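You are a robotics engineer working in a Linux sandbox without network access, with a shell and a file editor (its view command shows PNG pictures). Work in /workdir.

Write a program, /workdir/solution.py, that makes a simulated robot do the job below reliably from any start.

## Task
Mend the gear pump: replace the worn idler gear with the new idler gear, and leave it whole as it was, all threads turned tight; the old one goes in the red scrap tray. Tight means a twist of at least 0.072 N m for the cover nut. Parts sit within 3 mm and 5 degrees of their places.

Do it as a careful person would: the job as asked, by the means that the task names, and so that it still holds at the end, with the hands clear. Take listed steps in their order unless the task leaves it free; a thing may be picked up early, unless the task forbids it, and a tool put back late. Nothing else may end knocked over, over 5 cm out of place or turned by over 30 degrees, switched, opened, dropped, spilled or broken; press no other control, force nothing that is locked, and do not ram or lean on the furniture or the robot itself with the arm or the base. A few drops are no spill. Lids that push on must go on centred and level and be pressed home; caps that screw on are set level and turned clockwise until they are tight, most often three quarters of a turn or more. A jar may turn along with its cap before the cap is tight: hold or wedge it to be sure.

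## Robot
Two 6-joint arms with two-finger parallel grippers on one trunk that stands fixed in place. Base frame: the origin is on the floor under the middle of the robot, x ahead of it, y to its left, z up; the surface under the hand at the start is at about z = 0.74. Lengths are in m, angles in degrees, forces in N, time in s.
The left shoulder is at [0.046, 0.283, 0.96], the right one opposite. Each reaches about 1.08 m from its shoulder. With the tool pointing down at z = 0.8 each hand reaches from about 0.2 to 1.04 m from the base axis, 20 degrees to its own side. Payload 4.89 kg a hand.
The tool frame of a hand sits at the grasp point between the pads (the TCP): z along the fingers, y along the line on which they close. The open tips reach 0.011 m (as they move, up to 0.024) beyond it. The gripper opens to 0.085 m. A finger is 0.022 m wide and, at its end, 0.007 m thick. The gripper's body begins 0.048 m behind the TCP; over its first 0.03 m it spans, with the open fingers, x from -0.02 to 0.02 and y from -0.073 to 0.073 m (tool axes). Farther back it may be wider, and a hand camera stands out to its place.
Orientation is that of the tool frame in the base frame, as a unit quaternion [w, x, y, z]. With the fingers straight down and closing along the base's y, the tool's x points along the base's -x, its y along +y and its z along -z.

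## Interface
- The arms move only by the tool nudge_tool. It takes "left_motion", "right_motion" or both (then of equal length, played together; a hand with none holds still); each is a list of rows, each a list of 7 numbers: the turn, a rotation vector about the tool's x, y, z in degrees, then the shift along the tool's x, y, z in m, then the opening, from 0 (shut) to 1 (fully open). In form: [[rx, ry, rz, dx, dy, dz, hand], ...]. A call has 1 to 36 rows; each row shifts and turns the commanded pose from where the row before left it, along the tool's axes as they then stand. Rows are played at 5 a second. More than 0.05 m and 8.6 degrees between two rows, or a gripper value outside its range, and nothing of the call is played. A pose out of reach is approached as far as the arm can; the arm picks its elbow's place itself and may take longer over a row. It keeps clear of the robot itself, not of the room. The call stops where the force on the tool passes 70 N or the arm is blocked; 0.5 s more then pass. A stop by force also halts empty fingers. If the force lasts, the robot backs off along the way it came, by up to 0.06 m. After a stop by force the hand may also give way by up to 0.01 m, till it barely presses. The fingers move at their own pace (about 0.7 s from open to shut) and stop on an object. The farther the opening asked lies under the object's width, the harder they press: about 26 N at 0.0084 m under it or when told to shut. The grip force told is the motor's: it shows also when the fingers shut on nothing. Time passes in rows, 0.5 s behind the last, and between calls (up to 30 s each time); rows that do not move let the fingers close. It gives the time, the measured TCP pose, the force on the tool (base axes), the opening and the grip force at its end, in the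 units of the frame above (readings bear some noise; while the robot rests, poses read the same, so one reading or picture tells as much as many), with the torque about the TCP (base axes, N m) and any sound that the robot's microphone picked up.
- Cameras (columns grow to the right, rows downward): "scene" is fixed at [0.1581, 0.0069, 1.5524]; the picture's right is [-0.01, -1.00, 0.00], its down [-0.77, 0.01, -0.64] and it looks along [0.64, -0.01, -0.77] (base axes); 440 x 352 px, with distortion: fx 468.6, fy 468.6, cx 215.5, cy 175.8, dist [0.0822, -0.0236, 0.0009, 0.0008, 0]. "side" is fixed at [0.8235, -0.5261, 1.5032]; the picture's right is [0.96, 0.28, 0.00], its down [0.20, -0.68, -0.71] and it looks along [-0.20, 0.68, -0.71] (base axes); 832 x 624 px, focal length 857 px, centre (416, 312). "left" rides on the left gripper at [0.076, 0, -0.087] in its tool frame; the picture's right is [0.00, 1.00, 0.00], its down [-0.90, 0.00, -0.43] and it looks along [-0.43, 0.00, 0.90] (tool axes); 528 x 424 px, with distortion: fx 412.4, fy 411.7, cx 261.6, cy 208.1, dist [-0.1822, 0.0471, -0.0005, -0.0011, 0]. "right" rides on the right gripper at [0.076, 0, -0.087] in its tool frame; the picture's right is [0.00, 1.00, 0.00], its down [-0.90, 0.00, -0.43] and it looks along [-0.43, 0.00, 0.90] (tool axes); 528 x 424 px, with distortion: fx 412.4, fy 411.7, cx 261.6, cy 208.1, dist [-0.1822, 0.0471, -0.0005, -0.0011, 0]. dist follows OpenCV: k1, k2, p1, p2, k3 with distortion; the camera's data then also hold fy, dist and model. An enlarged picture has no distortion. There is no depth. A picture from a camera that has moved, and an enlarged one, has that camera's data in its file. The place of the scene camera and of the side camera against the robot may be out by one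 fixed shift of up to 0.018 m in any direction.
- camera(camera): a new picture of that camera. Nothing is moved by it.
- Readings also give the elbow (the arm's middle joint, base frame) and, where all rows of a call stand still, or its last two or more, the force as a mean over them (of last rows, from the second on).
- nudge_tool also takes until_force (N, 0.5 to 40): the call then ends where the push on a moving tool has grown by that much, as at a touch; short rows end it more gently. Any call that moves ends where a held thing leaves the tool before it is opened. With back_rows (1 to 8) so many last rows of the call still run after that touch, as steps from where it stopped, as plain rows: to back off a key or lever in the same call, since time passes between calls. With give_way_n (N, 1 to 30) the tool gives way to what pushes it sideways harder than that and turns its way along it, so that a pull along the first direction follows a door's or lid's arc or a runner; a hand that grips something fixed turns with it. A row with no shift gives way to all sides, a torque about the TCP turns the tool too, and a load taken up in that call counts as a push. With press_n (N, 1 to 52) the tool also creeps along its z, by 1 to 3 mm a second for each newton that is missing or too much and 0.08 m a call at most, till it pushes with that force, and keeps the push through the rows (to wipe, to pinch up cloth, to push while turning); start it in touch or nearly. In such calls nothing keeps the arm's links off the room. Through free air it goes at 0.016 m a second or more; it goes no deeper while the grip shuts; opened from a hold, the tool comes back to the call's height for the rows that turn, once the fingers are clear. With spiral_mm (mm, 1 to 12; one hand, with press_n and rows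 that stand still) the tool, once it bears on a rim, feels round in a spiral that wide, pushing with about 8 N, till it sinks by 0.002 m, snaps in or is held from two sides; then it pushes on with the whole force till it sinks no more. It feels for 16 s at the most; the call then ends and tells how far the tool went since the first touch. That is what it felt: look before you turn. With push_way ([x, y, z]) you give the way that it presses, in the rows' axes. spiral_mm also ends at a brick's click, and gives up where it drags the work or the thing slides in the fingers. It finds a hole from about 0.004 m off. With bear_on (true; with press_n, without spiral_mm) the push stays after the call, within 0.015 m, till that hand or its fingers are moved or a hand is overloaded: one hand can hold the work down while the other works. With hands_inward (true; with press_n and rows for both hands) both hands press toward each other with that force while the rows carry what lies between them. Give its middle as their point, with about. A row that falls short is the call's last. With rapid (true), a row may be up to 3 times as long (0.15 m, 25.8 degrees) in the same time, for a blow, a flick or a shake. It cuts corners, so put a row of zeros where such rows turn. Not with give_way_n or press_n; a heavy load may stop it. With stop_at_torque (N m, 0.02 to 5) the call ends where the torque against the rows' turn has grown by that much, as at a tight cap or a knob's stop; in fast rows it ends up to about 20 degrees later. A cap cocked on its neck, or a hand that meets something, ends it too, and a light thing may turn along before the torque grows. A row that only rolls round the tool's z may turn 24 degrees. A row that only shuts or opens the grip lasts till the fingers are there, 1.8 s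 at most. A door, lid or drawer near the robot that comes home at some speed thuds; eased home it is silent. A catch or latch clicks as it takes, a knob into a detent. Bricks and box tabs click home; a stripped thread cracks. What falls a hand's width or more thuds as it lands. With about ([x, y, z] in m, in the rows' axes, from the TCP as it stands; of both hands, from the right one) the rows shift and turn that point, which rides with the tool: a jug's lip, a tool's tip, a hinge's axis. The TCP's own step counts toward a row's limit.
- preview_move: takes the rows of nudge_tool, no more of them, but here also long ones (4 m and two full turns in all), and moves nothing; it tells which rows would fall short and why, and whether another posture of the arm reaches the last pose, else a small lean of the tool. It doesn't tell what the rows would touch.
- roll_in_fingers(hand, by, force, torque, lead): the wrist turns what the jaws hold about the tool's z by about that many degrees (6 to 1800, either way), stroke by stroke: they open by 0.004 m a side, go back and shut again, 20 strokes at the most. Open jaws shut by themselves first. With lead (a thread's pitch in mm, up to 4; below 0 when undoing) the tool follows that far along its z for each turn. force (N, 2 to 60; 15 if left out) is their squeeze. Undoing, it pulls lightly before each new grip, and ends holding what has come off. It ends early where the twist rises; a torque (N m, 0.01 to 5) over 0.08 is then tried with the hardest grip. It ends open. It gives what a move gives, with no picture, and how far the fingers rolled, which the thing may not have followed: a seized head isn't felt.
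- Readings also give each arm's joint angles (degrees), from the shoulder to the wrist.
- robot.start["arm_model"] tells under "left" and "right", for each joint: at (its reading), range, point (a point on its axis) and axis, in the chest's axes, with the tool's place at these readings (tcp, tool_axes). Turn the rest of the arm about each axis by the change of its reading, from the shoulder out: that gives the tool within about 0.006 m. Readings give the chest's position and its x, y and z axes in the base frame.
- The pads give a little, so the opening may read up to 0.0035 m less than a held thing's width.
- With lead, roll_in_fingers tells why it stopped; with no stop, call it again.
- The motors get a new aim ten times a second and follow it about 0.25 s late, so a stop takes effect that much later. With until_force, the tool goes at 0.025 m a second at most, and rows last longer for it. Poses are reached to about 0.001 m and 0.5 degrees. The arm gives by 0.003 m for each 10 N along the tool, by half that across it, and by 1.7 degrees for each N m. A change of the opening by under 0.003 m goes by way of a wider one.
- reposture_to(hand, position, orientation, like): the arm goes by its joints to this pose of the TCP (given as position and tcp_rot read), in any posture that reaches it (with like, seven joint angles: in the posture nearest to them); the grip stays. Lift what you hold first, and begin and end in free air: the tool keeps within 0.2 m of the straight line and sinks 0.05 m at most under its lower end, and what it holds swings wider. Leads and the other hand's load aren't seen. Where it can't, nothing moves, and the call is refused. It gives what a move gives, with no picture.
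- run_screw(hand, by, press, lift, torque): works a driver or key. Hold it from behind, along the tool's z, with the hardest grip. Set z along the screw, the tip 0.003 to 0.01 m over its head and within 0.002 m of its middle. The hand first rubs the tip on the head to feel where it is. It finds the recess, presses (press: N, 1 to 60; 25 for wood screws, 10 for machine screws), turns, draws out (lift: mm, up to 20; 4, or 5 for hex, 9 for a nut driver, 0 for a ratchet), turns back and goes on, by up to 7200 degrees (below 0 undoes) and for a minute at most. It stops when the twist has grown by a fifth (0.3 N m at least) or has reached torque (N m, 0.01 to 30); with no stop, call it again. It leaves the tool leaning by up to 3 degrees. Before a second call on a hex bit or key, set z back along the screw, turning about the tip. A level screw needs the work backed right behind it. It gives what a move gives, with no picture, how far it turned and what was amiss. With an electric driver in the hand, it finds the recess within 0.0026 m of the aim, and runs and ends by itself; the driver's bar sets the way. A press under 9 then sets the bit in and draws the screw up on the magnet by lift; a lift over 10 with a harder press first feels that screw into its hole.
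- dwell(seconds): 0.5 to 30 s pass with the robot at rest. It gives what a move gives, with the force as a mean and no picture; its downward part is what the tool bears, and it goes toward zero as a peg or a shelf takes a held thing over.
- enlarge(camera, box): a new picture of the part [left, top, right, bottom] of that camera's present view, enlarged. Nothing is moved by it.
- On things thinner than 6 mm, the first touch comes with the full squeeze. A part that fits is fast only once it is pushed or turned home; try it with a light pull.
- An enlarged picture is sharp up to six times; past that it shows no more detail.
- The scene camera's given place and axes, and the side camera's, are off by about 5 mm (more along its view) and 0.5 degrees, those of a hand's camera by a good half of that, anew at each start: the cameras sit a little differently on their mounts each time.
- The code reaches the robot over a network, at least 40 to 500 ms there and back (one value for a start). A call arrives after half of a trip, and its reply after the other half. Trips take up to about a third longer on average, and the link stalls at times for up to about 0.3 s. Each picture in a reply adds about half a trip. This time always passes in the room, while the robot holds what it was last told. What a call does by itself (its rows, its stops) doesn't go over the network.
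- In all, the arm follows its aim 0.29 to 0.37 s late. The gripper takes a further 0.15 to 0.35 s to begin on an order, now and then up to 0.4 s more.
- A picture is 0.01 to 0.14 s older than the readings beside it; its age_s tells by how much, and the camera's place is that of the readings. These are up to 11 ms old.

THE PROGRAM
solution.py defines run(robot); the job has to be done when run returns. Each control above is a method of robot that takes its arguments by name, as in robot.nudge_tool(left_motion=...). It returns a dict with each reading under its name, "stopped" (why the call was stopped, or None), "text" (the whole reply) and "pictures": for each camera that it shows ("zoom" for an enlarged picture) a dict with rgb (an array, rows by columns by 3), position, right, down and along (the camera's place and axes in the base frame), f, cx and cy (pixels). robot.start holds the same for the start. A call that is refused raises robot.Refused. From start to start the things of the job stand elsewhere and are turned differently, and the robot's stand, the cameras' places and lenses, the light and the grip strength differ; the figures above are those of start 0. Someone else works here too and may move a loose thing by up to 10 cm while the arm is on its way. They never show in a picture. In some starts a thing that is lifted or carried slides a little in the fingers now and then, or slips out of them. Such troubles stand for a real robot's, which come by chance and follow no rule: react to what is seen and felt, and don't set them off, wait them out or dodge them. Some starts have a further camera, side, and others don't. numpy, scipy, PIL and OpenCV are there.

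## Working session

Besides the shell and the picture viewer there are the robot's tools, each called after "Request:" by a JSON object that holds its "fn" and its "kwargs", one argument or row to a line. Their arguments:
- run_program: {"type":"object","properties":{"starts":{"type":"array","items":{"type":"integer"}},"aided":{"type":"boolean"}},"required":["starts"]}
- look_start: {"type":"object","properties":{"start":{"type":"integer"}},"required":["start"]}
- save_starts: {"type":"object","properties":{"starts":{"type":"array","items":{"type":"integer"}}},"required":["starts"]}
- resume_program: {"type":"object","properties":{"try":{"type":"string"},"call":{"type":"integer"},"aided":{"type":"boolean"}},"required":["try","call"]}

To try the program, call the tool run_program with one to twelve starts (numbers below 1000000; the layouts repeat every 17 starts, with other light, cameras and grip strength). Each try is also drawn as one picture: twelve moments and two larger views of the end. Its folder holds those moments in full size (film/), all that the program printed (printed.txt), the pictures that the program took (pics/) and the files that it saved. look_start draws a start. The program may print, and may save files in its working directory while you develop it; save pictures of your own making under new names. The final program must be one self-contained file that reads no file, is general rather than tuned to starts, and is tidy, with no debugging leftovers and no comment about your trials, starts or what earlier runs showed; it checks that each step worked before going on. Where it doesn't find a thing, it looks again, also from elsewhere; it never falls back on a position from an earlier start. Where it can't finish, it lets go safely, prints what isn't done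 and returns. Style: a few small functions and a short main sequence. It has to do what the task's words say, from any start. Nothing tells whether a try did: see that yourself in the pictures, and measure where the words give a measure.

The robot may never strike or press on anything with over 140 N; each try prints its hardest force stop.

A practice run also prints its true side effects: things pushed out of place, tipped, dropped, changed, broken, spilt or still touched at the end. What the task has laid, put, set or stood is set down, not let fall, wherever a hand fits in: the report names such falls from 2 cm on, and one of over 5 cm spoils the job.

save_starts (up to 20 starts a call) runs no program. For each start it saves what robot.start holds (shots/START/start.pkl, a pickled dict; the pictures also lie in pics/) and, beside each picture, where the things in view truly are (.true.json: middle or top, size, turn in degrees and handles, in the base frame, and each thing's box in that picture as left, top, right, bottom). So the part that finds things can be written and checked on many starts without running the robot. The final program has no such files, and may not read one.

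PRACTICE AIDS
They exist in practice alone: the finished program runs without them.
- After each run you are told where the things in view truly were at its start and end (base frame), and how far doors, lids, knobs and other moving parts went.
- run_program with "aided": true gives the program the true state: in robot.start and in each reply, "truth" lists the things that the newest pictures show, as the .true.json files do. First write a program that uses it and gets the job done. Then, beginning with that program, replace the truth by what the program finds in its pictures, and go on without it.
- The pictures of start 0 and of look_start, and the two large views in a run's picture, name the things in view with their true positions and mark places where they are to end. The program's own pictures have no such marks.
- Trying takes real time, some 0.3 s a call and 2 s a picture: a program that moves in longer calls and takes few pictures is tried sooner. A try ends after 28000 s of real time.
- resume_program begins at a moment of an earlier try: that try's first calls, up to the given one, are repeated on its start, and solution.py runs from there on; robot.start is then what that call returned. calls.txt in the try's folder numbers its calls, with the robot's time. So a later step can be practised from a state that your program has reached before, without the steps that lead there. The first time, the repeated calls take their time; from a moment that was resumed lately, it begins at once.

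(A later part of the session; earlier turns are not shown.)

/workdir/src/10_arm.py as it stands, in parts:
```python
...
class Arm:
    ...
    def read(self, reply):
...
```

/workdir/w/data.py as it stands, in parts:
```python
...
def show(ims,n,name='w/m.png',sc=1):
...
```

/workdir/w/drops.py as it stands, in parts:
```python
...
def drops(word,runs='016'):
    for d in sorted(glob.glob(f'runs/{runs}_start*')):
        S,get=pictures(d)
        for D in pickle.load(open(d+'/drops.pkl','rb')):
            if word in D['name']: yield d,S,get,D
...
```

```bash
cd /workdir && cat src/20_picture.py src/30_parts.py
```

```text
# Tints are (log green/red, log green/blue), with the colour cast taken out.
TINTS = {"bench": (0.24, 0.19), "grey": (0.02, -0.02), "blue": (0.35, -0.39),
         "red": (-1.15, 0.1), "wood": (-0.22, 0.43), "rust": (-0.45, 0.35)}


class Picture:
    """A picture with its lens and the pose of its camera."""

    def __init__(self, data):
        self.rgb = data["rgb"].astype(np.float32)
        self.position = np.array(data["position"])
        self.axes = np.array([data["right"], data["down"], data["along"]]).T
        self.focal = np.array([data["f"], data.get("fy", data["f"])])
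        self.centre = np.array([data["cx"], data["cy"]])
        self.dist = np.array(data.get("dist", np.zeros(5)), float)
        logs = np.log(cv2.GaussianBlur(self.rgb, (0, 0), 1.0) + 1)
        tint = logs[..., 1:2] - logs[..., ::2]
        bench = np.array(TINTS["bench"])
        for _ in range(4):
            green = (np.linalg.norm(tint - bench, axis=2) < 0.11) & (self.rgb[..., 1] > 40)
            bench = np.median(tint[green], axis=0) if green.sum() > 500 else bench
        self.tint = (tint - bench + TINTS["bench"]).astype(np.float32)
        self.light = self.rgb.mean(axis=2) / np.median(self.rgb[green] if green.sum() > 500 else self.rgb)

    def mask(self, colour, within):
        return (np.linalg.norm(self.tint - TINTS[colour], axis=2) < within).astype(np.float32)

    def pixels(self, points):
        seen = (points - self.position) @ self.axes
        x, y = np.moveaxis(np.clip(seen[..., :2] / np.maximum(seen[..., 2:], 0.01), -1.2, 1.2), -1, 0)
        k1, k2, p1, p2, k3 = self.dist
        r2 = x * x + y * y
        gain = 1 + r2 * (k1 + r2 * (k2 + r2 * k3)) + 2 * (p1 * y + p2 * x)
        return np.stack([x * gain + p2 * r2, y * gain + p1 * r2], axis=-1) * self.focal + self.centre

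    def ray(self, pixel):
        plain = (np.array(pixel, float).reshape(1, 1, 2) - self.centre) / self.focal
        way = self.axes @ np.append(cv2.undistortPoints(plain, np.eye(3), self.dist), 1)
        return way / np.linalg.norm(way)

    def sample(self, layer, pixels, outside=np.nan):
        places = np.atleast_3d(pixels.T).T.astype(np.float32)
        values = cv2.remap(layer, places[..., 0], places[..., 1], cv2.INTER_LINEAR,
                           borderMode=cv2.BORDER_CONSTANT, borderValue=(outside,) * 3)
        return values.reshape(pixels.shape[:-1] + layer.shape[2:])

    def at(self, layer, points, outside=np.nan):
        return self.sample(layer, self.pixels(points), outside)


def grid(centre, cells, pitch):
    """A level square of points round centre, cells to each side."""
    x, y = np.meshgrid(*[np.arange(-cells, cells + 1) * pitch] * 2)
    return centre + np.stack([x, y, 0 * x], axis=-1)


class Outline:
    """A level edge of a part: points on it, and the way out of the part at each."""

    def __init__(self, corners, z, closed=True, spacing=0.001):
        corners = np.array(corners, float)
        points, normals = [], []
        for start, end in list(zip(corners, np.roll(corners, -1, axis=0)))[:None if closed else -1]:
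            length = np.linalg.norm(end - start)
            count = max(round(length / spacing), 1)
            points += [[*(start + (end - start) * (k + 0.5) / count), z] for k in range(count)]
            normals += [[(end - start)[1] / length, (start - end)[0] / length, 0]] * count
        self.points, self.normals, self.z = np.array(points), np.array(normals), z


def arc(x, y, radius, first, last, count):
    angles = np.radians(np.linspace(first, last, count))
    return [(x + radius * np.cos(a), y + radius * np.sin(a)) for a in angles]


def rounded(length, width, radius):
    x, y = length / 2 - radius, width / 2 - radius
    return [point for k, (a, b) in enumerate([(x, y), (-x, y), (-x, -y), (x, -y)])
            for point in arc(a, b, radius, 90 * k, 90 * k + 90, 7)]


def match(picture, shape, around, radius, yaws, pitch=0.001):
    """Search round a point for a level part; gives its place, yaw and a score up to 1."""
    reach, scores = int(radius / pitch), 0
    for outline in shape:
        size = int(np.linalg.norm(outline.points[:, :2], axis=1).max() / pitch) + 2
        flat = picture.at(picture.rgb, grid(around + outline.z * UP, reach + size, pitch))
        flat = cv2.GaussianBlur(np.log(flat + 10), (0, 0), 0.8)
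        slope = (np.gradient(flat, axis=1) + 1j * np.gradient(flat, axis=0)) ** 2
        slope = np.nan_to_num(slope)
        field = slope.sum(axis=2) / (np.abs(slope).sum(axis=2) + 0.002)
        field = np.dstack([field.real, field.imag]).astype(np.float32)
        layers = []
        for yaw in yaws:
            cells = np.round(outline.points @ spin(yaw).T / pitch).astype(int) + size
            way = (outline.normals @ spin(yaw).T @ [1, 1j, 0]) ** 2
            template = np.zeros((2 * size + 1, 2 * size + 1, 2), np.float32)
            np.add.at(template, (cells[:, 1], cells[:, 0]), np.c_[way.real, way.imag])
            layers.append(cv2.matchTemplate(field, template, cv2.TM_CCORR))
        scores = scores + np.array(layers) / sum(len(other.points) for other in shape)
    turn, row, column = np.unravel_index(scores.argmax(), scores.shape)
    return around + np.array([column - reach, row - reach, 0]) * pitch, yaws[turn], scores.max()


def nearest_edges(picture, points, normals, reach):
    """For points of an outline: which have an edge near, its pixel, and the way across it."""
    pixels = picture.pixels(points)
    along = picture.pixels(points + 1e-4 * np.cross(UP, normals)) - pixels
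    along /= np.linalg.norm(along, axis=1, keepdims=True) + 1e-12
    across = along[:, ::-1] * [1, -1]
    steps = np.arange(-reach - 1, reach + 1.1, 0.5)
    line = pixels[:, None] + steps[:, None] * across[:, None]
    colours = sum(picture.sample(picture.rgb, line + k * along[:, None]) for k in (-1, 0, 1)) / 3
    slope = np.linalg.norm(colours[:, 2:] - colours[:, :-2], axis=2)
    slope = np.nan_to_num(ndimage.gaussian_filter1d(slope, 1.0, axis=1))
    before, here, after = slope[:, :-2], slope[:, 1:-1], slope[:, 2:]
    peaks = here * (here > before) * (here >= after) * np.exp(-(steps[2:-2] / reach) ** 2)
    best = np.arange(len(points)), peaks.argmax(axis=1)
    between = 0.25 * (before - after)[best] / np.minimum((before - 2 * here + after)[best], -1e-6)
    found = peaks[best] > 4
    return found, (pixels + (steps[2:-2][best[1]] + between)[:, None] * across)[found], across[found]


def fit(pictures, shape, guesses, spread):
    """Fit a part's outlines to the pictures' edges, from one (place, yaw) guess a picture.

    Unknown are the part's shift and turn and, where spread goes on, the camera's on its mount;
    spread tells how far each may be out. Gives the place, the axes and the share of edges met.
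    """
    points, normals = np.vstack([o.points for o in shape]), np.vstack([o.normals for o in shape])
    poses = [(place, spin(yaw)) for place, yaw in guesses]
    (start, level), spread = poses[0], np.pad(spread, (0, 12 - len(spread)))
    mounts, values = [(picture.position, picture.axes) for picture in pictures], np.zeros(np.count_nonzero(spread))

    def apply(values):
        change = np.zeros(12)
        change[spread > 0] = values * spread[spread > 0]
        for picture, (position, axes) in zip(pictures, mounts):
            picture.position, picture.axes = position + axes @ change[6:9], axes @ turn_by(change[9:])
        return start + change[:3], level @ turn_by(change[3:6])

    def misses(values):
        place, axes = apply(values)
        return np.concatenate([((picture.pixels(place + points[found] @ axes.T) - pixels) * across).sum(axis=1)
                               for picture, (found, pixels, across) in zip(pictures, edges)] + [0.4 * values])

    for reach in (3, 2, 2):
        edges = [nearest_edges(picture, place + points @ axes.T, normals @ axes.T, reach)
                 for picture, (place, axes) in zip(pictures, poses)]
        values = least_squares(misses, values, loss="cauchy", f_scale=0.4).x
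        poses = [apply(values)] * len(pictures)
    return *poses[0], (np.abs(misses(values)) < 0.8).sum() / len(points) / len(pictures)


def largest(mask):
    labels, _ = ndimage.label(mask)
    return labels == 1 + np.bincount(labels.ravel(), minlength=2)[1:].argmax()


def filled(mask):
    hull = np.zeros(mask.shape, np.uint8)
    if mask.any():
        cv2.fillConvexPoly(hull, cv2.convexHull(cv2.findNonZero(mask.astype(np.uint8))), 1)
    return hull > 0


# The parts. Heights count from a part's foot; the pump's x runs along its cover's long side.
BENCH_HEIGHT = 0.74
BODY_TOP, COVER_TOP, BLOCK_TOP, TRAY_FLOOR = 0.078, 0.086, 0.036, 0.004
STUDS = [(0.04, 0.03), (-0.04, -0.03), (0.04, -0.03), (-0.04, 0.03)]
POCKET = 0.0155  # from the pump's middle to either gear's
TEETH_TOP = 0.04
COVER_SIZE, NUT_SIZE = (0.1, 0.08), (0.02, 0.02)
TOOTH = [(0.0112, -0.00215), (0.0153, -0.00195), (0.0184, -0.0007)]
TOOTH += [(radius, -side) for radius, side in TOOTH[::-1]]


def cover_shape(foot):
    return [Outline(rounded(0.1002, 0.0802, 0.01), foot + 0.008),
            Outline(rounded(0.0544, 0.0233, 0.009), foot + 0.0188)]


COVER = cover_shape(0)
PUMP = cover_shape(BODY_TOP) + [Outline(rounded(0.1492, 0.1094, 0.0005), 0.007)]
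GEAR = [Outline([spin(36 * k)[:2, :2] @ point for k in range(10) for point in TOOTH], TEETH_TOP)]
NUT_MIDDLE = 0.009
NUT = np.array([(*point, z - NUT_MIDDLE) for radius, z, sides in
                [(0.008, 0.0004, 24), (0.0075, 0.0138, 6), (0.0056, 0.0163, 12), (0.0042, 0.0184, 12), (0.002, 0.0197, 6)]
                for point in arc(0, 0, radius, 0, 360, sides + 1)])
WAYS = np.array(arc(0, 0, 1, 0, 345, 24))


def yaw_of(axes):
    return np.degrees(np.arctan2(axes[1, 0], axes[0, 0]))


def patches(pictures, colour):
    """Rough places of the things of a colour that stand amid the green bench, the likeliest first."""
    points, votes = grid(np.array([0.7, 0, BENCH_HEIGHT + 0.01]), 170, 0.005), 0.0
    for picture in pictures:
        green = ndimage.binary_opening(picture.at(picture.mask("bench", 0.1), points, 0) > 0.5, iterations=2)
        amid = ndimage.binary_erosion(filled(largest(ndimage.binary_dilation(green, iterations=4))), iterations=9)
        amid &= ndimage.binary_dilation(green, iterations=5)
        votes = votes + picture.at(picture.mask(colour, 0.16), points, 0) * amid
    votes = ndimage.gaussian_filter(votes, 9)
    peaks = (votes == ndimage.maximum_filter(votes, 30)) & (votes > 0.01)
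    return list(points[peaks][np.argsort(-votes[peaks])])


def locate(picture, shape, around, radius, yaws):
    """The place and yaw of a level part near a point, or None."""
    place, yaw, score = match(picture, shape, around, radius, yaws)
    if score < 0.33:
        return None
    place, axes, share = fit([picture], shape, [(place, yaw)], [0.003, 0.003, 0, 0, 0, 0.1])
    return (place, yaw_of(axes)) if share > 0.5 else None


def dark_patch(picture, point):
    """How far the dark patch nearest to a point reaches in the picture, in each of the WAYS."""
    steps = np.linspace(-0.03, 0.03, 201) * picture.focal[0] / np.linalg.norm(point - picture.position)
    pixels = picture.pixels(point) + np.stack(np.meshgrid(steps, steps), axis=-1)
    value = picture.sample(picture.rgb, pixels, 128).max(axis=2)
    dark = ndimage.binary_fill_holes(value < 0.6 * np.percentile(value, 3) + 0.4 * np.median(value))
    core = ndimage.distance_transform_edt(dark) > 11
    if not core.any():
        return None
    labels, _ = ndimage.label(core)
    nearest = labels[core][np.linalg.norm(np.argwhere(core) - 100, axis=1).argmin()]
    return (pixels[dark & (ndimage.distance_transform_edt(labels != nearest) < 17)] @ WAYS.T).max(axis=0)


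def fit_nut(pictures, around, upright=False):
    """A nut's middle and axes from its dark outline in two pictures, and the miss in pixels."""
    reaches = [dark_patch(picture, around) for picture in pictures]
    if any(reach is None for reach in reaches):
        return around, np.eye(3), np.inf
    free = np.array([0.01, 0.01, 0, 0, 0, 1] if upright else [0.01, 0.01, 0.01, 1, 1, 1])

    def misses(values):
        change = values[:6] * free
        points = around + change[:3] + NUT @ turn_by(change[3:]).T
        return np.concatenate([(picture.pixels(points) @ WAYS.T).max(axis=0) + values[6] - reach
                               for picture, reach in zip(pictures, reaches)] + [values[6:]])

    starts = [spin(yaw) for yaw in (0, 20, 40)]
    starts += [] if upright else [spin(yaw) @ turn_by([0, 1.6, 0]) for yaw in range(0, 360, 90)]
    best = min((least_squares(misses, [0, 0, 0, *turn_of(start), 0], loss="soft_l1", f_scale=0.5, max_nfev=30)
                for start in starts), key=lambda result: result.cost)
    change = best.x[:6] * free
    return around + change[:3], turn_by(change[3:]), np.abs(best.fun).mean()


class Eye:
    """The camera on a hand."""

    def __init__(self, arm):
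        self.arm = arm
        self.learn(Picture(arm.robot.start["pictures"][arm.side]), arm.position, arm.axes)

    def learn(self, picture, tcp, tool):
        self.place, self.turn = tool.T @ (picture.position - tcp), tool.T @ picture.axes

    def shoot(self):
        arm = self.arm
        picture = Picture(arm.robot.camera(camera=arm.side)["pictures"][arm.side])
        picture.position, picture.axes = arm.position + arm.axes @ self.place, arm.axes @ self.turn
        return picture

    def look(self, point, distance=0.2, yaw=None, lean=0):
        """A picture with the point in its middle, taken with the hand above all the parts."""
        arm = self.arm
        for lean in range(lean, 45, 5):
            axes = pointing_down(arm.heading(point) if yaw is None else yaw, arm.lean(point, lean))
            along = axes @ self.turn[:, 2]
            place = point - axes @ self.place - along * distance
            place += along * max(CLEAR - place[2], 0) / along[2]
            if arm.reaches(place, axes):
                break
        arm.rise(CLEAR)
        arm.move(place, axes, FULL_OPENING if arm.opening > 0.6 else 0.06)
        return self.shoot()


CLEAR = BENCH_HEIGHT + 0.145  # a TCP height at which the fingers, a nut or the cover pass over the pump


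def hand_points(width):
    """Points on the outside of the hand, in the tool's axes."""
    half = width / 2
    rings = [(0.011, half + 0.007, TIP), (0.011, half + 0.014, 0.005), (0.014, half + 0.022, -0.018),
             (0.02, half / 2 + 0.048, -0.038), (0.02, 0.073, -0.05), (0.02, 0.04, -0.048), (0.04, 0.04, -0.08)]
    points = [(a * x, b * y, z) for x, y, z in rings for a in (-1, 0, 1) for b in (-1, 1)]
    points += [(x, y, z) for x, z in [(0.055, -0.09), (0.075, -0.083), (0.097, -0.075), (0.115, -0.11), (-0.07, -0.12)]
               for y in (-0.022, 0, 0.022)]
    return np.array(points)


class Bench:
    """How high things may stand on the bench, from what pictures show to be empty."""

    STEP, CELLS = 0.004, 100

    def __init__(self, pump, yaw, pictures):
        self.centre, self.axes, self.points = pump, spin(yaw), grid(pump, self.CELLS, self.STEP)
        self.heights = np.full(self.points.shape[:2], 0.3)
        for picture in pictures:
            tops = np.ones(picture.light.shape, np.float32)
            for colour, within, top in (("wood", 0.16, BLOCK_TOP), ("red", 0.45, 0.03), ("bench", 0.11, 0)):
                tops[picture.mask(colour, within) > 0] = top
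            tops = ndimage.median_filter(tops, 5)
            for height in np.arange(0, 0.2, 0.006):
                empty = picture.at(tops, self.points + height * UP, 1) <= height + 1e-4
                self.heights[empty] = np.minimum(self.heights[empty], height)
        self.top = filled(largest(ndimage.binary_opening(self.heights == 0, iterations=2)))
        self.inland = ndimage.distance_transform_edt(self.top) * self.STEP
        self.heights[((self.points - pump) @ self.axes[:, 1] < 0) & (self.inland < 0.01)] = 0
        self.mark(pump - 0.009 * self.axes[:, 1], (0.156, 0.098), 0.012)
        self.mark(pump, (0.104, 0.092), COVER_TOP + 0.02)

    def patch(self, point, size):
        """The cells of a rectangle round a point, set square to the pump."""
        return (abs((self.points - point) @ self.axes)[..., :2] <= np.divide(size, 2)).all(axis=2)

    def mark(self, point, size, height):
        self.heights[self.patch(point, size)] = height

    def room(self, size):
        """For each cell, how far a part of this size would stand from the next thing or the bench's edge."""
        free = ndimage.distance_transform_edt((self.heights == 0) & self.top) * self.STEP
        middle = slice(self.CELLS - 17, self.CELLS + 18)
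        return ndimage.minimum_filter(free, footprint=self.patch(self.centre, size)[middle, middle])

    def fits(self, place, axes, width, margin=0.008):
        """Whether the hand, coming straight down to this pose, stays clear of everything."""
        points = place + hand_points(width) @ axes.T - self.centre
        around = points[:, None, :2] + margin * WAYS[::3]
        column, row = np.clip(np.round(around / self.STEP).astype(int) + self.CELLS, 0, 2 * self.CELLS).T
        heights = self.heights[row, column]
        return bool(((heights == 0) | (heights + 0.004 < points[:, 2])).all())
```

```bash
cd /workdir && cat src/40_job.py
```

```text
SWING = 150  # the wrist turns a nut this far to either side of its middle
NUT_OPEN, NUT_GAP = 0.022, 0.0025
TIGHT = 0.11


def attempts(step, *arguments, count=4):
    """Do a step, and do it again where it went wrong."""
    for left in range(count - 1, -1, -1):
        try:
            return step(*arguments)
        except Failed as trouble:
            print(f"{step.__name__}: {trouble}")
            if not left:
                raise


class Job:
    def __init__(self, robot):
        pictures = [Picture(data) for data in robot.start["pictures"].values()]
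        guesses = patches(pictures, "blue")
        work = guesses[:1] + patches(pictures, "wood")[:1]
        arms = [Arm(robot, "left"), Arm(robot, "right")]
        self.arm, idle = sorted(arms, key=lambda arm: max(np.linalg.norm(p - arm.shoulder) for p in work))
        self.eye = Eye(self.arm)
        idle.move(at_height(idle.shoulder + [0.36, 0, 0], BENCH_HEIGHT + 0.41))
        self.find_pump(guesses)

    def at(self, x, y, z):
        return self.pump + spin(self.yaw) @ [x, y, z]

    def find_pump(self, guesses):
        """Find the pump, and from many views of it also how the camera sits on the hand."""
        for guess in guesses:
            first = self.eye.look(guess + 0.05 * UP, 0.34)
            self.pump, yaw, score = match(first, PUMP, at_height(guess, BENCH_HEIGHT), 0.11, np.arange(0, 180, 3), 0.0015)
            if score > 0.4:
                break
        else:
            raise Failed("the pump was not found")
        self.yaw = self.arm.nearest_yaw(self.pump, yaw, 180, -90)
        pictures = [first] + self.overview()
        for turn, lean in ((-130, 0), (-65, 22), (0, 0), (65, 22), (130, 0)):
            pictures.append(self.eye.look(self.at(0, 0, COVER_TOP), 0.2, self.arm.heading(self.pump) + turn, lean))
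        guesses = [match(p, PUMP, self.pump, 0.015, self.yaw + np.arange(-3, 4))[:2] for p in pictures]
        self.pump, axes, share = fit(pictures, PUMP, guesses, [0.01] * 3 + [0, 0, 0.05] + [0.003] * 3 + [0.005] * 3)
        if share < 0.45:
            raise Failed("the pump could not be measured")
        self.yaw = yaw_of(axes)
        self.eye.learn(pictures[-1], self.arm.position, self.arm.axes)
        self.bench = Bench(self.pump, self.yaw, pictures)

    def overview(self):
        return [self.eye.look(self.at(x, -0.025, 0), 0.42, self.yaw + 90) for x in (-0.1, 0.17)]

    def free_spot(self, size, near, yaws):
        """A free place on the bench, near a point and far from the edge, and a yaw for the hand there."""
        bench, arm = self.bench, self.arm
        room = bench.room(size)
        cost = np.linalg.norm((bench.points - near)[..., :2], axis=2)
        cost -= 1.5 * np.minimum(bench.inland, 0.13) + 3 * np.minimum(room, 0.03)
        for spot in bench.points[room > 0.006][np.argsort(cost[room > 0.006])][::3]:
            for yaw in yaws(spot):
                axes = pointing_down(yaw)
                if bench.fits(spot + 0.026 * UP, axes, 0.035) and arm.reaches(at_height(spot, CLEAR + 0.02), axes):
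                    return spot, yaw
        raise Failed("there is no free place on the bench")

    def take(self, foot, axes, width, ledge, gap=0.001):
        """Grip a part that stands at foot, with the fingertips just above the ledge beside its grip."""
        arm = self.arm
        tcp = foot + (ledge + 0.011 * abs(axes[2, 0])) * UP - TIP * axes[:, 2]
        arm.rise(CLEAR)
        arm.move(at_height(tcp, max(CLEAR, tcp[2] + 0.024)), axes, width + 0.009)
        arm.settle(tcp + 0.024 * UP, axes)
        if not arm.feel(tcp[2] - 0.005, 3, 0.002) or abs(arm.position[2] - tcp[2]) > 0.004:
            raise Failed("the fingers did not come down round the part")
        foot = foot + (arm.position[2] - tcp[2]) * UP
        arm.move(at_height(tcp, arm.position[2] + gap), axes)
        self.held = (foot - arm.position) @ arm.axes * [1, 0, 1]
        arm.grip(0)
        if abs(arm.width - width) > 0.0035:
            raise Failed("the fingers did not shut on the part")
        arm.holding = True

    def carry(self, foot, axes, over):
        """Bring the held part to just above foot, passing over the pump at a height."""
        arm = self.arm
        tcp = foot - axes @ self.held
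        height = self.pump[2] + over + tcp[2] - foot[2]
        arm.rise(height)
        arm.move(at_height(tcp, height), axes)

    def lower(self, foot, axes, start, force=4):
        """Lower the held part from start above foot till it bears; gives how far above foot that was."""
        arm = self.arm
        arm.settle(foot + start * UP, axes, tip=self.held)
        if not arm.feel(arm.aim[2] - start - 0.005, force, 0.0015):
            raise Failed("the part found nothing to bear on")
        return (arm.position + arm.axes @ self.held - foot)[2]

    def let_go(self):
        self.arm.holding = False
        self.arm.grip(self.arm.width + 0.012)
        self.arm.rise(CLEAR)

    def unscrew(self, stud):
        arm, seat = self.arm, self.at(*stud, COVER_TOP)
        middle = arm.heading(seat)
        yaw = arm.nearest_yaw(seat, self.yaw + 30, 60, 10 - SWING)
        self.take(seat, pointing_down(yaw), 0.013, 0, NUT_GAP)
        height, turned = arm.position[2], 0
        while turned < 3600:
            arm.screw(yaw - middle - SWING, 0)
            turned, yaw = turned + middle + SWING - yaw, middle - SWING
            if turned > 1400 and not arm.feel(arm.aim[2] + 0.01, 8, 0.0015):
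                return
            arm.holding = False
            arm.settle(at_height(seat, height + PITCH * turned / 360), pointing_down(yaw), NUT_OPEN)
            arm.grip(0)
            arm.holding = True
        raise Failed("a nut did not come off")

    def nut_off(self, stud):
        arm = self.arm
        spot, yaw = self.free_spot(np.multiply(NUT_SIZE, 1.8), self.at(*stud, 0),
                                   lambda spot: arm.heading(spot) + np.arange(SWING, -SWING - 1, -30))
        self.unscrew(stud)
        self.carry(spot, pointing_down(yaw), COVER_TOP + 0.03)
        self.lower(spot, pointing_down(yaw), 0.012)
        self.let_go()
        self.bench.mark(spot, NUT_SIZE, 0.02)
        return spot, yaw

    def cover_off(self, spot):
        arm = self.arm
        axes = pointing_down(arm.nearest_yaw(self.pump, self.yaw, 180))
        self.take(self.at(0, 0, BODY_TOP), axes, 0.023, 0.008)
        if arm.feel(arm.aim[2] + 0.024, 18, 0.004):
            raise Failed("the cover sticks")
        self.carry(spot, axes, COVER_TOP + 0.026)
        self.lower(spot, axes, 0.012, 6)
        self.let_go()

    def worn_side(self):
        """Which pocket holds the rusty gear: 1 or -1 along the pump's x."""
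        picture = self.eye.look(self.at(0, 0, BODY_TOP))
        rust = [picture.at(picture.mask("rust", 0.25), grid(self.at(side * POCKET, 0, BODY_TOP), 12, 0.001), 0).mean()
                for side in (1, -1)]
        if max(rust) < 0.15:
            raise Failed("no worn gear is seen in the pump")
        return 1 if rust[0] > rust[1] else -1

    def tray(self, picture):
        points = grid(self.pump + 0.03 * UP, 200, 0.002)
        red = largest(ndimage.binary_opening(picture.at(picture.mask("red", 0.45), points, 0) > 0.5))
        if red.sum() < 1000:
            raise Failed("the tray is not in sight")
        return at_height(points[filled(red)].mean(axis=0), self.pump[2] + TRAY_FLOOR)

    def scrap_gear(self, side):
        arm = self.arm
        tray = self.tray(self.overview()[0])
        axes = pointing_down(arm.nearest_yaw(self.pump, self.yaw, 180))
        self.take(self.at(side * POCKET, 0, BODY_TOP - TEETH_TOP), axes, 0.012, TEETH_TOP)
        if arm.feel(arm.aim[2] + 0.03, 15, 0.005):
            raise Failed("the worn gear sticks")
        self.carry(tray, axes, COVER_TOP + 0.024)
        tray = self.tray(self.eye.shoot())
        self.lower(tray, axes, 0.012)
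        self.let_go()

    def new_gear(self, side):
        arm, teeth = self.arm, np.arange(0, 36, 3)
        seat = self.at(side * POCKET, 0, BODY_TOP - TEETH_TOP)
        drive = locate(self.eye.look(self.at(0, 0, BODY_TOP)), GEAR, seat - self.at(2 * side * POCKET, 0, 0) + self.pump, 0.004, teeth)
        level = self.pump + (BLOCK_TOP - 0.012) * UP
        foot, _, score = max((match(p, GEAR, level, 0.35, teeth[::2]) for p in self.overview()), key=lambda found: found[2])
        foot, yaw = locate(self.eye.look(foot + TEETH_TOP * UP), GEAR, foot, 0.02, teeth)
        for lean in range(0, 30, 2):
            axes = pointing_down(arm.heading(foot), arm.lean(foot, lean))
            if arm.reaches(at_height(foot, CLEAR + 0.035), axes):
                break
        self.take(foot, axes, 0.012, TEETH_TOP)
        if arm.feel(arm.aim[2] + 0.015, 15, 0.005):
            raise Failed("the new gear sticks")
        axes = spin(wrap(2 * self.yaw + 18 - drive[1] - yaw, 36)) @ axes
        self.carry(seat, axes, COVER_TOP + 0.024)
        short = self.lower(seat, axes, 0.04, 6)
        self.let_go()
        return short

    def cover_on(self, spot):
        arm, seat = self.arm, self.at(0, 0, BODY_TOP)
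        foot, yaw = locate(self.eye.look(spot, 0.2, arm.nearest_yaw(spot, self.yaw, 180)), COVER, spot, 0.03, self.yaw + np.arange(-12, 13, 2))
        self.take(foot, pointing_down(arm.nearest_yaw(self.pump, yaw, 180)), 0.023, 0.008)
        axes = pointing_down(self.yaw - wrap(yaw - yaw_and_lean(arm.aim_axes)[0], 180) * 0 + round((yaw_and_lean(arm.aim_axes)[0] - self.yaw) / 180) * 180)
        self.carry(seat, axes, COVER_TOP + 0.026)
        picture = self.eye.shoot()
        foot, turn, share = fit([picture], COVER, [match(picture, COVER, arm.position + arm.axes @ self.held, 0.005, self.yaw + np.arange(-2, 3))[:2]],
                                [0.002, 0.002, 0.003, 0, 0.02, 0.02])
        self.seen = ((foot - arm.position) @ arm.axes - self.held, np.degrees(turn_of(spin(-self.yaw) @ turn)), share)
        short = self.lower(seat, axes, 0.03, 10)
        self.let_go()
        return short

    def nut_on(self, stud, spot, yaw):
        arm, seat = self.arm, self.at(*stud, COVER_TOP)
        around = spot + NUT_MIDDLE * UP
        pictures = [self.eye.look(around, 0.2, arm.heading(spot) + turn) for turn in (0, 120)]
        self.free_fit = fit_nut(pictures, around)
        middle, axes, miss = self.upright_fit = fit_nut(pictures, around, True)
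        self.take(middle - NUT_MIDDLE * UP, pointing_down(yaw), 0.013, 0, NUT_GAP)
        self.bench.mark(spot, NUT_SIZE, 0)
        start = pointing_down(arm.heading(seat) + SWING)
        self.carry(seat, start, COVER_TOP + 0.03)
        self.lower(seat, start, 0.02)
        height = arm.position[2]
        for stroke in range(9):
            if stroke:
                arm.holding = False
                arm.settle(at_height(seat, height - PITCH * 2 * SWING * stroke / 360), start, NUT_OPEN)
            arm.grip(0.007)
            if stroke == 0:
                arm.move(arm.aim - 0.0015 * UP)
            if not arm.screw(2 * SWING, 0.007, 24 if stroke < 5 else 8.5, stop_at_torque=TIGHT):
                break
            if stroke == 0 and not arm.feel(arm.aim[2] + 0.006, 6):
                raise Failed("the nut did not take the thread")
        self.let_go()


def run(robot):
    job = Job(robot)
    cover_spot, _ = job.free_spot(COVER_SIZE, job.pump, lambda spot: [job.arm.nearest_yaw(job.pump, job.yaw, 180)])
    job.bench.mark(cover_spot, COVER_SIZE, 0.02)
    nuts = [job.nut_off(stud) for stud in STUDS]
    job.cover_off(cover_spot)
    side = job.worn_side()
    job.scrap_gear(side)
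    job.new_gear(side)
    job.cover_on(cover_spot)
    for stud, nut in list(zip(STUDS, nuts))[::-1]:
        job.nut_on(stud, *nut)
    job.arm.rise(CLEAR + 0.1)
```

```bash
cd /workdir && cat w/dbg.py w/d1.py w/d2.py w/g3.py w/drops.py w/data.py
```

```text
# ---------------- debugging harness (not part of the final program) ----------------
import pickle, traceback, sys
np.set_printoptions(precision=4, suppress=True, linewidth=200)
LOG=open('log.txt','w')
def log(*a): print(*a,file=LOG); LOG.flush()
def mm(v): return (np.asarray(v)*1000).round(1)
class Rec:
    def __init__(s,robot): s.robot=robot; s.start=robot.start; s.Refused=robot.Refused; s.quiet=False; s.truth={}; s.t=0; s.n=0; s.upd(robot.start)
    def upd(s,r):
        s.fresh=r.get('truth') or []
        if s.fresh: s.last=s.fresh
        for t in s.fresh: s.truth[t['name']]=t
    def __getattr__(s,n):
        def f(**kw):
            r=getattr(s.robot,n)(**kw); s.upd(r); s.t=r.get('time_s',s.t); s.n+=1
            x=[l for l in r['text'].split('\n') if not l.startswith(('left','right','chest','time','taken')) and 'times;' not in l and 'as much as was asked' not in l]
            x=[l.replace('; the commanded pose is now the measured one','')[:150] for l in x]
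            if n!='camera' and not s.quiet:
                side='left' if 'left_motion' in kw or kw.get('hand')=='left' else 'right'
                R=Rotation.from_quat(np.roll(r[side+'_tcp_rot'],-1)).as_matrix(); yw,ln=yaw_and_lean(R)
                log(f"      #{s.n} t={s.t} n={len(kw.get(side+'_motion',[]))} p={mm(r[side+'_position'])} yaw={yw:.1f} lean={np.degrees(ln[:2]).round(1)} w={r[side+'_gripper_width']*1000:.1f} g={r[side+'_finger_force']} F={r.get(side+'_mean force',r[side+'_wrist_force'])} T={r[side+'_ft_torque'][2]}",{k:v for k,v in kw.items() if 'motion' not in k} or '',x or '')
            if any('heard' in l or 'left the tool' in l for l in x): log('!!!',s.t,x)
            return r
        return f
def wrap_method(cls,name,after=None):
    old=getattr(cls,name)
    def new(self,*a,**k):
        log(f'> {name}',*[mm(x) if isinstance(x,np.ndarray) and x.shape==(3,) else '' if isinstance(x,(np.ndarray,list)) or callable(x) else x for x in a])
        out=old(self,*a,**k)
        if after: after(self,out,*a)
        return out
    new.__name__=name
    setattr(cls,name,new)
SHOTS=[]
_shoot=Eye.shoot
def shoot(self):
    p=_shoot(self); r=self.arm.robot
    SHOTS.append(dict(n=r.n,t=r.t,position=p.position,axes=p.axes,tcp=self.arm.position,tool=self.arm.axes,width=self.arm.width,truth=r.fresh)); log(f'      #{r.n} picture')
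    return p
Eye.shoot=shoot
def near(job,P):
    T=[t for t in job.arm.robot.last if 'centre' in t and ('nut' in t['name'] or 'idler' in t['name'] or 'cover' in t['name'])] if hasattr(job.arm.robot,'last') else []
    if not T: return ''
    t=min(T,key=lambda t:np.linalg.norm((np.array(t['centre'])-P)[:2])); return f"{t['name']} est-true {mm((P-np.array(t['centre']))[:2])} z {t['centre'][2]} yaw {t['yaw']} tilt {t['tilt']}"
_run=run
def debug(main):
    def run(robot):
        robot=Rec(robot); JOBS.clear()
        try: main(robot)
        except Exception: log(traceback.format_exc()); print(traceback.format_exc()[-500:])
        finally:
            state={k:v for k,v in vars(JOBS[0]).items() if k in('pump','yaw')} if JOBS else {}
            pickle.dump(dict(shots=SHOTS,**state),open('shots.pkl','wb')); print('ended at',robot.t,'s, calls',robot.n)
    return run
JOBS=[]
_init=Job.__init__
def init(self,robot): JOBS.append(self); _init(self,robot)
Job.__init__=init
wrap_method(Job,'find_pump',lambda j,o,*a:log('= pump',mm(j.pump),round(j.yaw,2),near(j,j.pump)))
wrap_method(Job,'free_spot',lambda j,o,*a:log('= spot',mm((o[0]-j.pump)@spin(j.yaw)),round(o[1]-j.arm.heading(o[0]))))
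wrap_method(Job,'take',lambda j,o,*a:log('= took',mm(j.held),j.arm.width,near(j,a[0])))
wrap_method(Job,'lower',lambda j,o,*a:log('= lowered',mm(o),mm((j.arm.position+j.arm.axes@j.held-a[0])[:2])))
for n in ('unscrew','nut_off','cover_off','scrap_gear','new_gear','carry','let_go'): wrap_method(Job,n)
wrap_method(Job,'worn_side',lambda j,o:log('= side',o))
wrap_method(Job,'cover_on',lambda j,o,*a:log('= cover seen',mm(j.seen[0]),j.seen[1].round(2),j.seen[2]))
wrap_method(Job,'nut_on',lambda j,o,*a:log('= nut fit',mm(j.free_fit[0]-a[1]),j.free_fit[1][:,2].round(2),round(j.free_fit[2],2),mm(j.upright_fit[0]-a[1]),round(wrap(yaw_of(j.upright_fit[1])-a[2],60)),round(j.upright_fit[2],2)))
run=debug(_run)
# ---- data batch: tightening trials and dropped parts ----
OVER=0.116; NUT_LIFT=0.0078
def take(self, foot, axes, width, ledge=0.0, gap=0.001):
    arm = self.arm
    tcp = foot + (ledge + 0.011 * abs(axes[2, 0])) * UP - TIP * axes[:, 2]
    above = tcp + (width + 0.012) * UP
    arm.rise(CLEAR)
    arm.move(at_height(tcp, max(CLEAR, above[2])), axes, width + 0.009)
    arm.settle(above, axes)
    early = arm.position[2] - tcp[2] if arm.feel(tcp[2] - 0.005, 3, 0.003) else 0
    if arm.stopped: early = arm.position[2] - tcp[2]
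    if early > 0.004:
        raise Failed("the fingers did not come down round the part")
    arm.move(tcp + (early + gap) * UP, axes)
    self.held = (foot + early * UP - arm.position) @ arm.axes * [1, 0, 1]
    arm.grip(0)
    if abs(arm.width - width) > 0.0035:
        raise Failed("the fingers did not shut on the part")
    arm.holding = True
    log('= took',mm(self.held),mm(early),arm.width)
Job.take=take
def regrip(self,seat,yaw,rise):
    arm=self.arm; arm.holding=False
    arm.move(seat+(TIP+max(NUT_LIFT,rise+NUT_GAP))*UP,pointing_down(yaw),NUT_OPEN)
def steps(arm,d,n,tag):
    out=[]; arm.robot.quiet=True
    for k in range(n):
        arm.screw(d,0); out.append((round(yaw_and_lean(arm.axes)[0],1),arm.twist,round(arm.width*1000,1)))
    arm.robot.quiet=False; log('= ',tag,out)
def nut_yaw(job,seat):
    job.eye.shoot(); T=[t for t in job.arm.robot.fresh if t['name']=='cover nut']
    t=min(T,key=lambda t:np.linalg.norm((t['centre']-seat)[:2])); log('=  nut yaw',t['yaw'],t['centre'])
def tighten(arm):
    out=[]; arm.robot.quiet=True
    for k in range(25):
        arm.screw(2,0); out.append((round(yaw_and_lean(arm.axes)[0],1),arm.twist,round(arm.width*1000,1)))
        if len(out)>1 and out[-1][1]+out[-2][1]>0.34 or arm.width>0.0142: break
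    st=[]
    for k in range(4): arm.play(arm.still()); st.append(arm.twist)
    arm.robot.quiet=False; log('=  tighten',out,'static',st)
def trials(job,seat):
    arm=job.arm; y=yaw_and_lean(arm.aim_axes)[0]
    log('= grip force'); nut_yaw(job,seat); steps(arm,-1.5,14,'loosen original'); nut_yaw(job,seat)
    arm.screw(-30,0); arm.screw(90,0.007,8.5,stop_at_torque=0.11); nut_yaw(job,seat)
    tighten(arm); nut_yaw(job,seat)
    arm.holding=False; arm.grip(0.02); nut_yaw(job,seat); arm.move(arm.aim,pointing_down(y)); arm.grip(0)
    steps(arm,-1.5,16,'loosen mine'); nut_yaw(job,seat); arm.screw(-20,0)
    r=arm.robot.roll_in_fingers(hand=arm.side,by=120,torque=0.12,lead=1.25); arm.read(r); arm.aim,arm.aim_axes=arm.position,arm.axes; arm.opening=arm.width/FULL_OPENING
    nut_yaw(job,seat); arm.move(arm.aim,pointing_down(y),NUT_OPEN); arm.grip(0)
    steps(arm,-1.5,14,'loosen rolled'); nut_yaw(job,seat)
    arm.move(arm.aim,pointing_down(y)); arm.holding=True
def unscrew(self, stud, test=False):
    arm, seat = self.arm, self.at(*stud, COVER_TOP)
    middle = arm.heading(seat)
    yaw = arm.nearest_yaw(seat, self.yaw + 90, 180, 90 - SWING)
    self.take(seat, pointing_down(yaw), 0.013, 0, NUT_LIFT)
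    seat = at_height(seat,(arm.position+arm.axes@self.held)[2]); turned=0
    if test: trials(self,seat)
    while turned < 3600:
        arm.screw(yaw - middle - SWING, 0)
        turned, yaw = turned + middle + SWING - yaw, middle - SWING
        if turned > 1400 and not arm.feel(arm.aim[2] + 0.01, 8, 0.0015):
            self.held=np.array([0,0,TIP+NUT_GAP]); log('= off after',turned); return
        regrip(self,seat,yaw,PITCH*turned/360)
        arm.grip(0); arm.holding = True
    raise Failed("a nut did not come off")
def drop_on_way(job,foot,axes,name,rng):
    """carry, and open the fingers somewhere on the way"""
    arm=job.arm; tcp=foot-axes@job.held; h=job.pump[2]+OVER+tcp[2]-foot[2]
    arm.rise(h); rows=arm.rows_to(at_height(tcp,h),axes,0.04); u=rng.random()
    arm.holding=False; w=(arm.width+0.012)/FULL_OPENING
    if u<0.55:
        k=rng.integers(len(rows)); rows=rows[:k]+[r[:6]+[w] for r in rows[k:k+3]]; arm.play(rows)
    else:
        arm.play(rows); arm.move(tcp+rng.uniform(0.012,0.1)*UP,axes)
    arm.opening=0; arm.grip(w*FULL_OPENING); arm.play(arm.still(5))
    lost=arm.position+arm.axes@job.held; log('= dropped',name,mm((lost-job.pump)@spin(job.yaw)))
    arm.rise(CLEAR); first=len(SHOTS); before=KNOWN.get(name,[])
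    job.overview()
    T={tuple(t['centre']):t for s in SHOTS[first:] for t in s['truth'] if t['name']==name}
    T=[t for c,t in T.items() if all(np.linalg.norm(np.array(c)-b)>0.004 for b in before)]
    t=min(T,key=lambda t:np.linalg.norm((t['centre']-lost)[:2])) if T else None
    log('= landed',t and (mm((t['centre']-job.pump)@spin(job.yaw)),t['tilt'],mm(np.linalg.norm((t['centre']-lost)[:2]))))
    if t: KNOWN.setdefault(name,[]).append(np.array(t['centre']))
    P=np.array(t['centre'])+rng.normal(0,0.004,3) if t and t['centre'][2]>0.7 else at_height(lost,0.75)
    for turn in (-60,60): job.eye.look(P,0.2,arm.heading(P)+turn)
    DROPS.append(dict(name=name,first=first,lost=lost,aim=P,truth=t)); pickle.dump(DROPS,open('drops.pkl','wb'))
    return t
KNOWN={}; DROPS=[]
def main(robot):
    job=Job(robot); arm=job.arm; rng=np.random.default_rng(int(robot.start['pictures']['scene']['rgb'].sum()))
    cover_spot,_=job.free_spot(COVER_SIZE, job.pump, lambda spot: [arm.nearest_yaw(job.pump, job.yaw, 180)])
    job.bench.mark(cover_spot, COVER_SIZE, 0.02)
    for k,stud in enumerate(STUDS):
        KNOWN['cover nut']=KNOWN.get('cover nut',[])+[job.at(*s,0.096) for s in STUDS[k+1:]]
        spot,yaw=job.free_spot(np.multiply(NUT_SIZE, 1.8), job.at(*stud, 0), lambda spot: arm.heading(spot) + np.arange(SWING, -SWING - 1, -30))
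        try: unscrew(job,stud,k==0)
        except Dropped: log('= real slip'); arm.grip(0.03); continue
        job.bench.mark(spot, NUT_SIZE, 0.02)
        try: t=drop_on_way(job,spot,pointing_down(yaw),'cover nut',rng)
        except Dropped: log('= real slip'); arm.grip(0.03); continue
    axes = pointing_down(arm.nearest_yaw(job.pump, job.yaw, 180))
    job.take(job.at(0, 0, BODY_TOP), axes, 0.023, 0.008)
    if arm.feel(arm.aim[2] + 0.024, 18, 0.004): raise Failed("the cover sticks")
    t=drop_on_way(job,cover_spot,axes,'pump cover',rng)
    tray = job.tray(job.overview()[0])
    if t and t['centre'][2]<0.775:
        job.take(job.at(POCKET, 0, BODY_TOP - TEETH_TOP), axes, 0.012, TEETH_TOP)
        arm.feel(arm.aim[2] + 0.03, 15, 0.005)
        drop_on_way(job,tray,axes,'worn idler gear',rng)
    for k in range(2):
        foot=np.array(robot.truth['new idler gear']['centre'])-0.026*UP; job.eye.look(foot+0.04*UP)
        foot=np.array(robot.truth['new idler gear']['centre'])-0.026*UP
        for lean in range(0, 30, 2):
            axes = pointing_down(arm.heading(foot), arm.lean(foot, lean))
            if arm.reaches(at_height(foot, CLEAR + 0.035), axes): break
        try: job.take(foot, axes, 0.012, TEETH_TOP); break
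        except Failed: log('= moved?')
    arm.feel(arm.aim[2] + 0.015, 15, 0.005)
    drop_on_way(job,job.at(POCKET,0,0.07),axes,'new idler gear',rng)
run=debug(main)
exec(open('w/drops.py').read())
import time
def edge_field(image):
    """The direction across the edge at each pixel, doubled so that both sides count alike."""
    image = cv2.GaussianBlur(np.log(image + 10), (0, 0), 0.8)
    slope = np.nan_to_num((np.gradient(image, axis=1) + 1j * np.gradient(image, axis=0)) ** 2)
    field = slope.sum(axis=2) / (np.abs(slope).sum(axis=2) + 0.002)
    return np.dstack([field.real, field.imag]).astype(np.float32)
def correlate(field, offsets, ways, size):
    cells = np.round(offsets).astype(int) + size
    template = np.zeros((2 * size + 1, 2 * size + 1, 2), np.float32)
    np.add.at(template, (cells[:, 1], cells[:, 0]), np.c_[ways.real, ways.imag])
    return cv2.matchTemplate(field, template, cv2.TM_CCORR)
STAR=[spin(36 * k)[:2, :2] @ point for k in range(10) for point in TOOTH]
def gear_edges(toward):
    """The edges of a gear that are seen from a direction, as points and steps along them."""
    side = np.cross(UP, toward)[:2] / np.hypot(*toward[:2]) * 0.006
    rails = [(x, y, z) for x, y in arc(0, 0, 0.0184, 0, 324, 10) for z in np.arange(-0.013, 0.014, 0.002)]
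    rails += [(*(way * side), z) for way in (-1, 1) for z in np.arange(-0.025, 0.026, 0.002) if abs(z) > 0.014]
    points = np.vstack([rails, RINGS[0]])
    steps = np.vstack([np.tile(0.002 * UP, (len(rails), 1)), RINGS[1]])
    x, y, z = (points + np.arange(0.003, 0.05, 0.003)[:, None, None] * toward).T
    radius, angle = np.hypot(x, y), np.radians(wrap(np.degrees(np.arctan2(y, x)), 36))
    body = (abs(z) < 0.014) & ((radius < 0.011) | (radius < 0.018) & (radius * abs(angle) < 0.002))
    seen = ~(body | (abs(z) < 0.026) & (radius < 0.0055)).any(axis=1)
    return points[seen], steps[seen]
R_=[Outline(c,z,spacing=0.002) for c,zs in((STAR,(-0.014,0.014)),(arc(0,0,0.006,0,340,18),(-0.026,0.026))) for z in zs]
RINGS=np.vstack([o.points for o in R_]),np.vstack([np.cross(UP,o.normals)*0.002 for o in R_])
def search_gear(pictures, around, reach=0.036, pitch=0.001):
    places = np.array([grid(around + z * UP, 24, 0.0015) for z in np.arange(-0.03, 0.031, 0.0015)]).reshape(-1, 3)
    views = []
    for picture in pictures:
        toward = picture.position - around; d=np.linalg.norm(toward); toward/=d
        right = np.cross(picture.axes[:, 1], toward); right/=np.linalg.norm(right); plane=np.array([right,np.cross(toward,right)])
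        cells = grid(np.zeros(3), 90, pitch)[..., :2]
        field = edge_field(picture.at(picture.rgb, around + cells @ plane))
        flat = (places - around) @ plane.T * (d / (d - (places - around) @ toward))[:, None]
        column, row = np.clip(np.round(flat / pitch).astype(int) + 60, 0, 120).T
        views.append((field, plane, toward, row*121+column,d))
    best = (-1,)
    for tilt in range(0, 91, TS):
        for heading in np.linspace(0, 360, 1 + int(360/TS * np.sin(np.radians(tilt))), endpoint=False):
            for phase in PH:
                axes = spin(heading) @ turn_by([0, np.radians(tilt), 0]) @ spin(phase)
                score = 0
                for field, plane, toward, index,d in views:
                    points, steps = gear_edges(toward @ axes)
                    points=points @ axes.T
                    ways = (steps @ axes.T @ plane.T) @ [1j, -1]
                    scores=correlate(field, points @ plane.T / pitch*(d/(d-points@toward))[:,None], ways**2 / (abs(ways) + 1e-9) / abs(ways).sum(), 30)
                    score = score + cv2.dilate(scores,np.ones((2,2))).ravel()[index] / len(views)
                best = max(best, (score.max(), tuple(places[score.argmax()]), tilt, heading, phase))
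    return best
TS=15; PH=(0,12,24)
if __name__=='__main__':
  ims=[]; rng=np.random.default_rng(1)
  for d,S,get,D in drops('gear'):
    P=[get(D['first']+k) for k in (2,3)]; T=np.array(D['truth']['centre']); t0=time.time()
    s,place,tilt,heading,phase=search_gear(P,T+rng.uniform(-0.012,0.012,3))
    s2=search_gear(P,T+[0.06*np.cos(len(ims)),0.06*np.sin(len(ims)),0],)[0]
    print(d[-7:],D['name'][:4],round(float(s),2),'err',((place-T)*1000).round(1),'tilt',tilt,D['truth']['tilt'],round(heading),'beside',round(float(s2),2),round(time.time()-t0,1),flush=True)
    axes = spin(heading) @ turn_by([0, np.radians(tilt), 0]) @ spin(phase)
    for p in P:
        im=crop(p,T,0.05,210).astype(np.uint8).copy(); u=p.pixels(T); r=0.05*412/np.linalg.norm(T-p.position)
        v=p.position-T; pts,_=gear_edges(v/np.linalg.norm(v)@axes)
        for q in (p.pixels(place+pts@axes.T)-u+r)/(2*r)*210: cv2.circle(im,(int(q[0]),int(q[1])),1,(0,255,255),-1)
        ims.append(im)
  show(ims,6)
import sys; sys.path.insert(0,'w')
from data import *
import json,os
exec(open('src/10_arm.py').read()+open('src/20_picture.py').read()+open('src/30_parts.py').read())
def pictures(d):
    S=pickle.load(open(d+'/shots.pkl','rb')); fs=sorted([f for f in glob.glob(d+'/pics/*.png') if not os.path.basename(f).startswith('000')],key=lambda f:int(os.path.basename(f).split('_')[0]))
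    assert len(fs)==len(S['shots']),(len(fs),len(S['shots']))
    def get(k):
        j=json.load(open(fs[k][:-3]+'json')); j['rgb']=np.array(Image.open(fs[k]).convert('RGB')); p=Picture(j); p.position,p.axes=S['shots'][k]['position'],S['shots'][k]['axes']; p.truth=S['shots'][k]['truth']; return p
    return S,get
def drops(word,runs='016'):
    for d in sorted(glob.glob(f'runs/{runs}_start*')):
        S,get=pictures(d)
        for D in pickle.load(open(d+'/drops.pkl','rb')):
            if word in D['name']: yield d,S,get,D
def crop(p,P,h=0.05,n=200):
    u=p.pixels(np.array(P)); r=h*412/np.linalg.norm(P-p.position)
    M=np.array([[2*r/n,0,u[0]-r],[0,2*r/n,u[1]-r]]); return cv2.warpAffine(p.rgb,M,(n,n),flags=cv2.INTER_CUBIC|cv2.WARP_INVERSE_MAP).clip(0,255)
import pickle,glob,numpy as np,cv2
from PIL import Image
np.set_printoptions(precision=4, suppress=True, linewidth=200)
DIRS=sorted(glob.glob('runs/013_start*'))+['runs/012_start27']
def rec(d): return pickle.load(open(d+'/rec.pkl','rb'))
def show(ims,n,name='w/m.png',sc=1):
    ims=[np.asarray(i) for i in ims]
    ims=[np.dstack([i]*3) if i.ndim==2 else i for i in ims]
    ims=[(i*255 if i.dtype==bool else i).astype(np.uint8) for i in ims]
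    h=max(i.shape[0] for i in ims); w=max(i.shape[1] for i in ims)
    ims=[np.pad(i,((0,h-i.shape[0]),(0,w-i.shape[1]),(0,0))) for i in ims]
    while len(ims)%n: ims.append(ims[0]*0)
    im=np.vstack([np.hstack(ims[k:k+n]) for k in range(0,len(ims),n)])
    if sc!=1: im=cv2.resize(im,None,fx=sc,fy=sc,interpolation=cv2.INTER_AREA if sc<1 else cv2.INTER_CUBIC)
    Image.fromarray(im).save(name)
```

View /workdir/start0/pics/000_side.png

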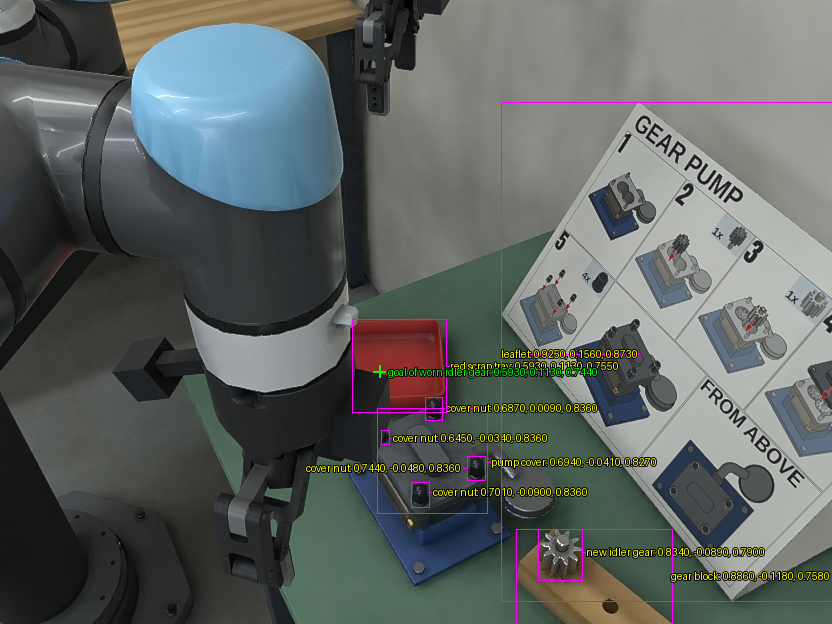

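```bash
cd /workdir && cat > w/v1.py <<'E'
exec(open('w/drops.py').read())
ims=[]
for d,S,get,D in list(drops('gear'))[:6:2]:
    print(d,D['name'],D['truth'] and D['truth']['centre'])
    for k in (1,D['first'],2,D['first']+1): ims.append(get(k).rgb)
show(ims,4,sc=0.75)
E
python3 w/v1.py; ls runs/016_start0; nproc
```

```text
runs/016_start0 worn idler gear [0.706, -0.052, 0.828]
runs/016_start12 worn idler gear [0.453, 0.379, 0.77]
runs/016_start14 worn idler gear [0.486, 0.422, 0.761]
calls.txt
drops.pkl
film
film.png
log.txt
pics
printed.txt
shots.pkl
solution.py
2
```

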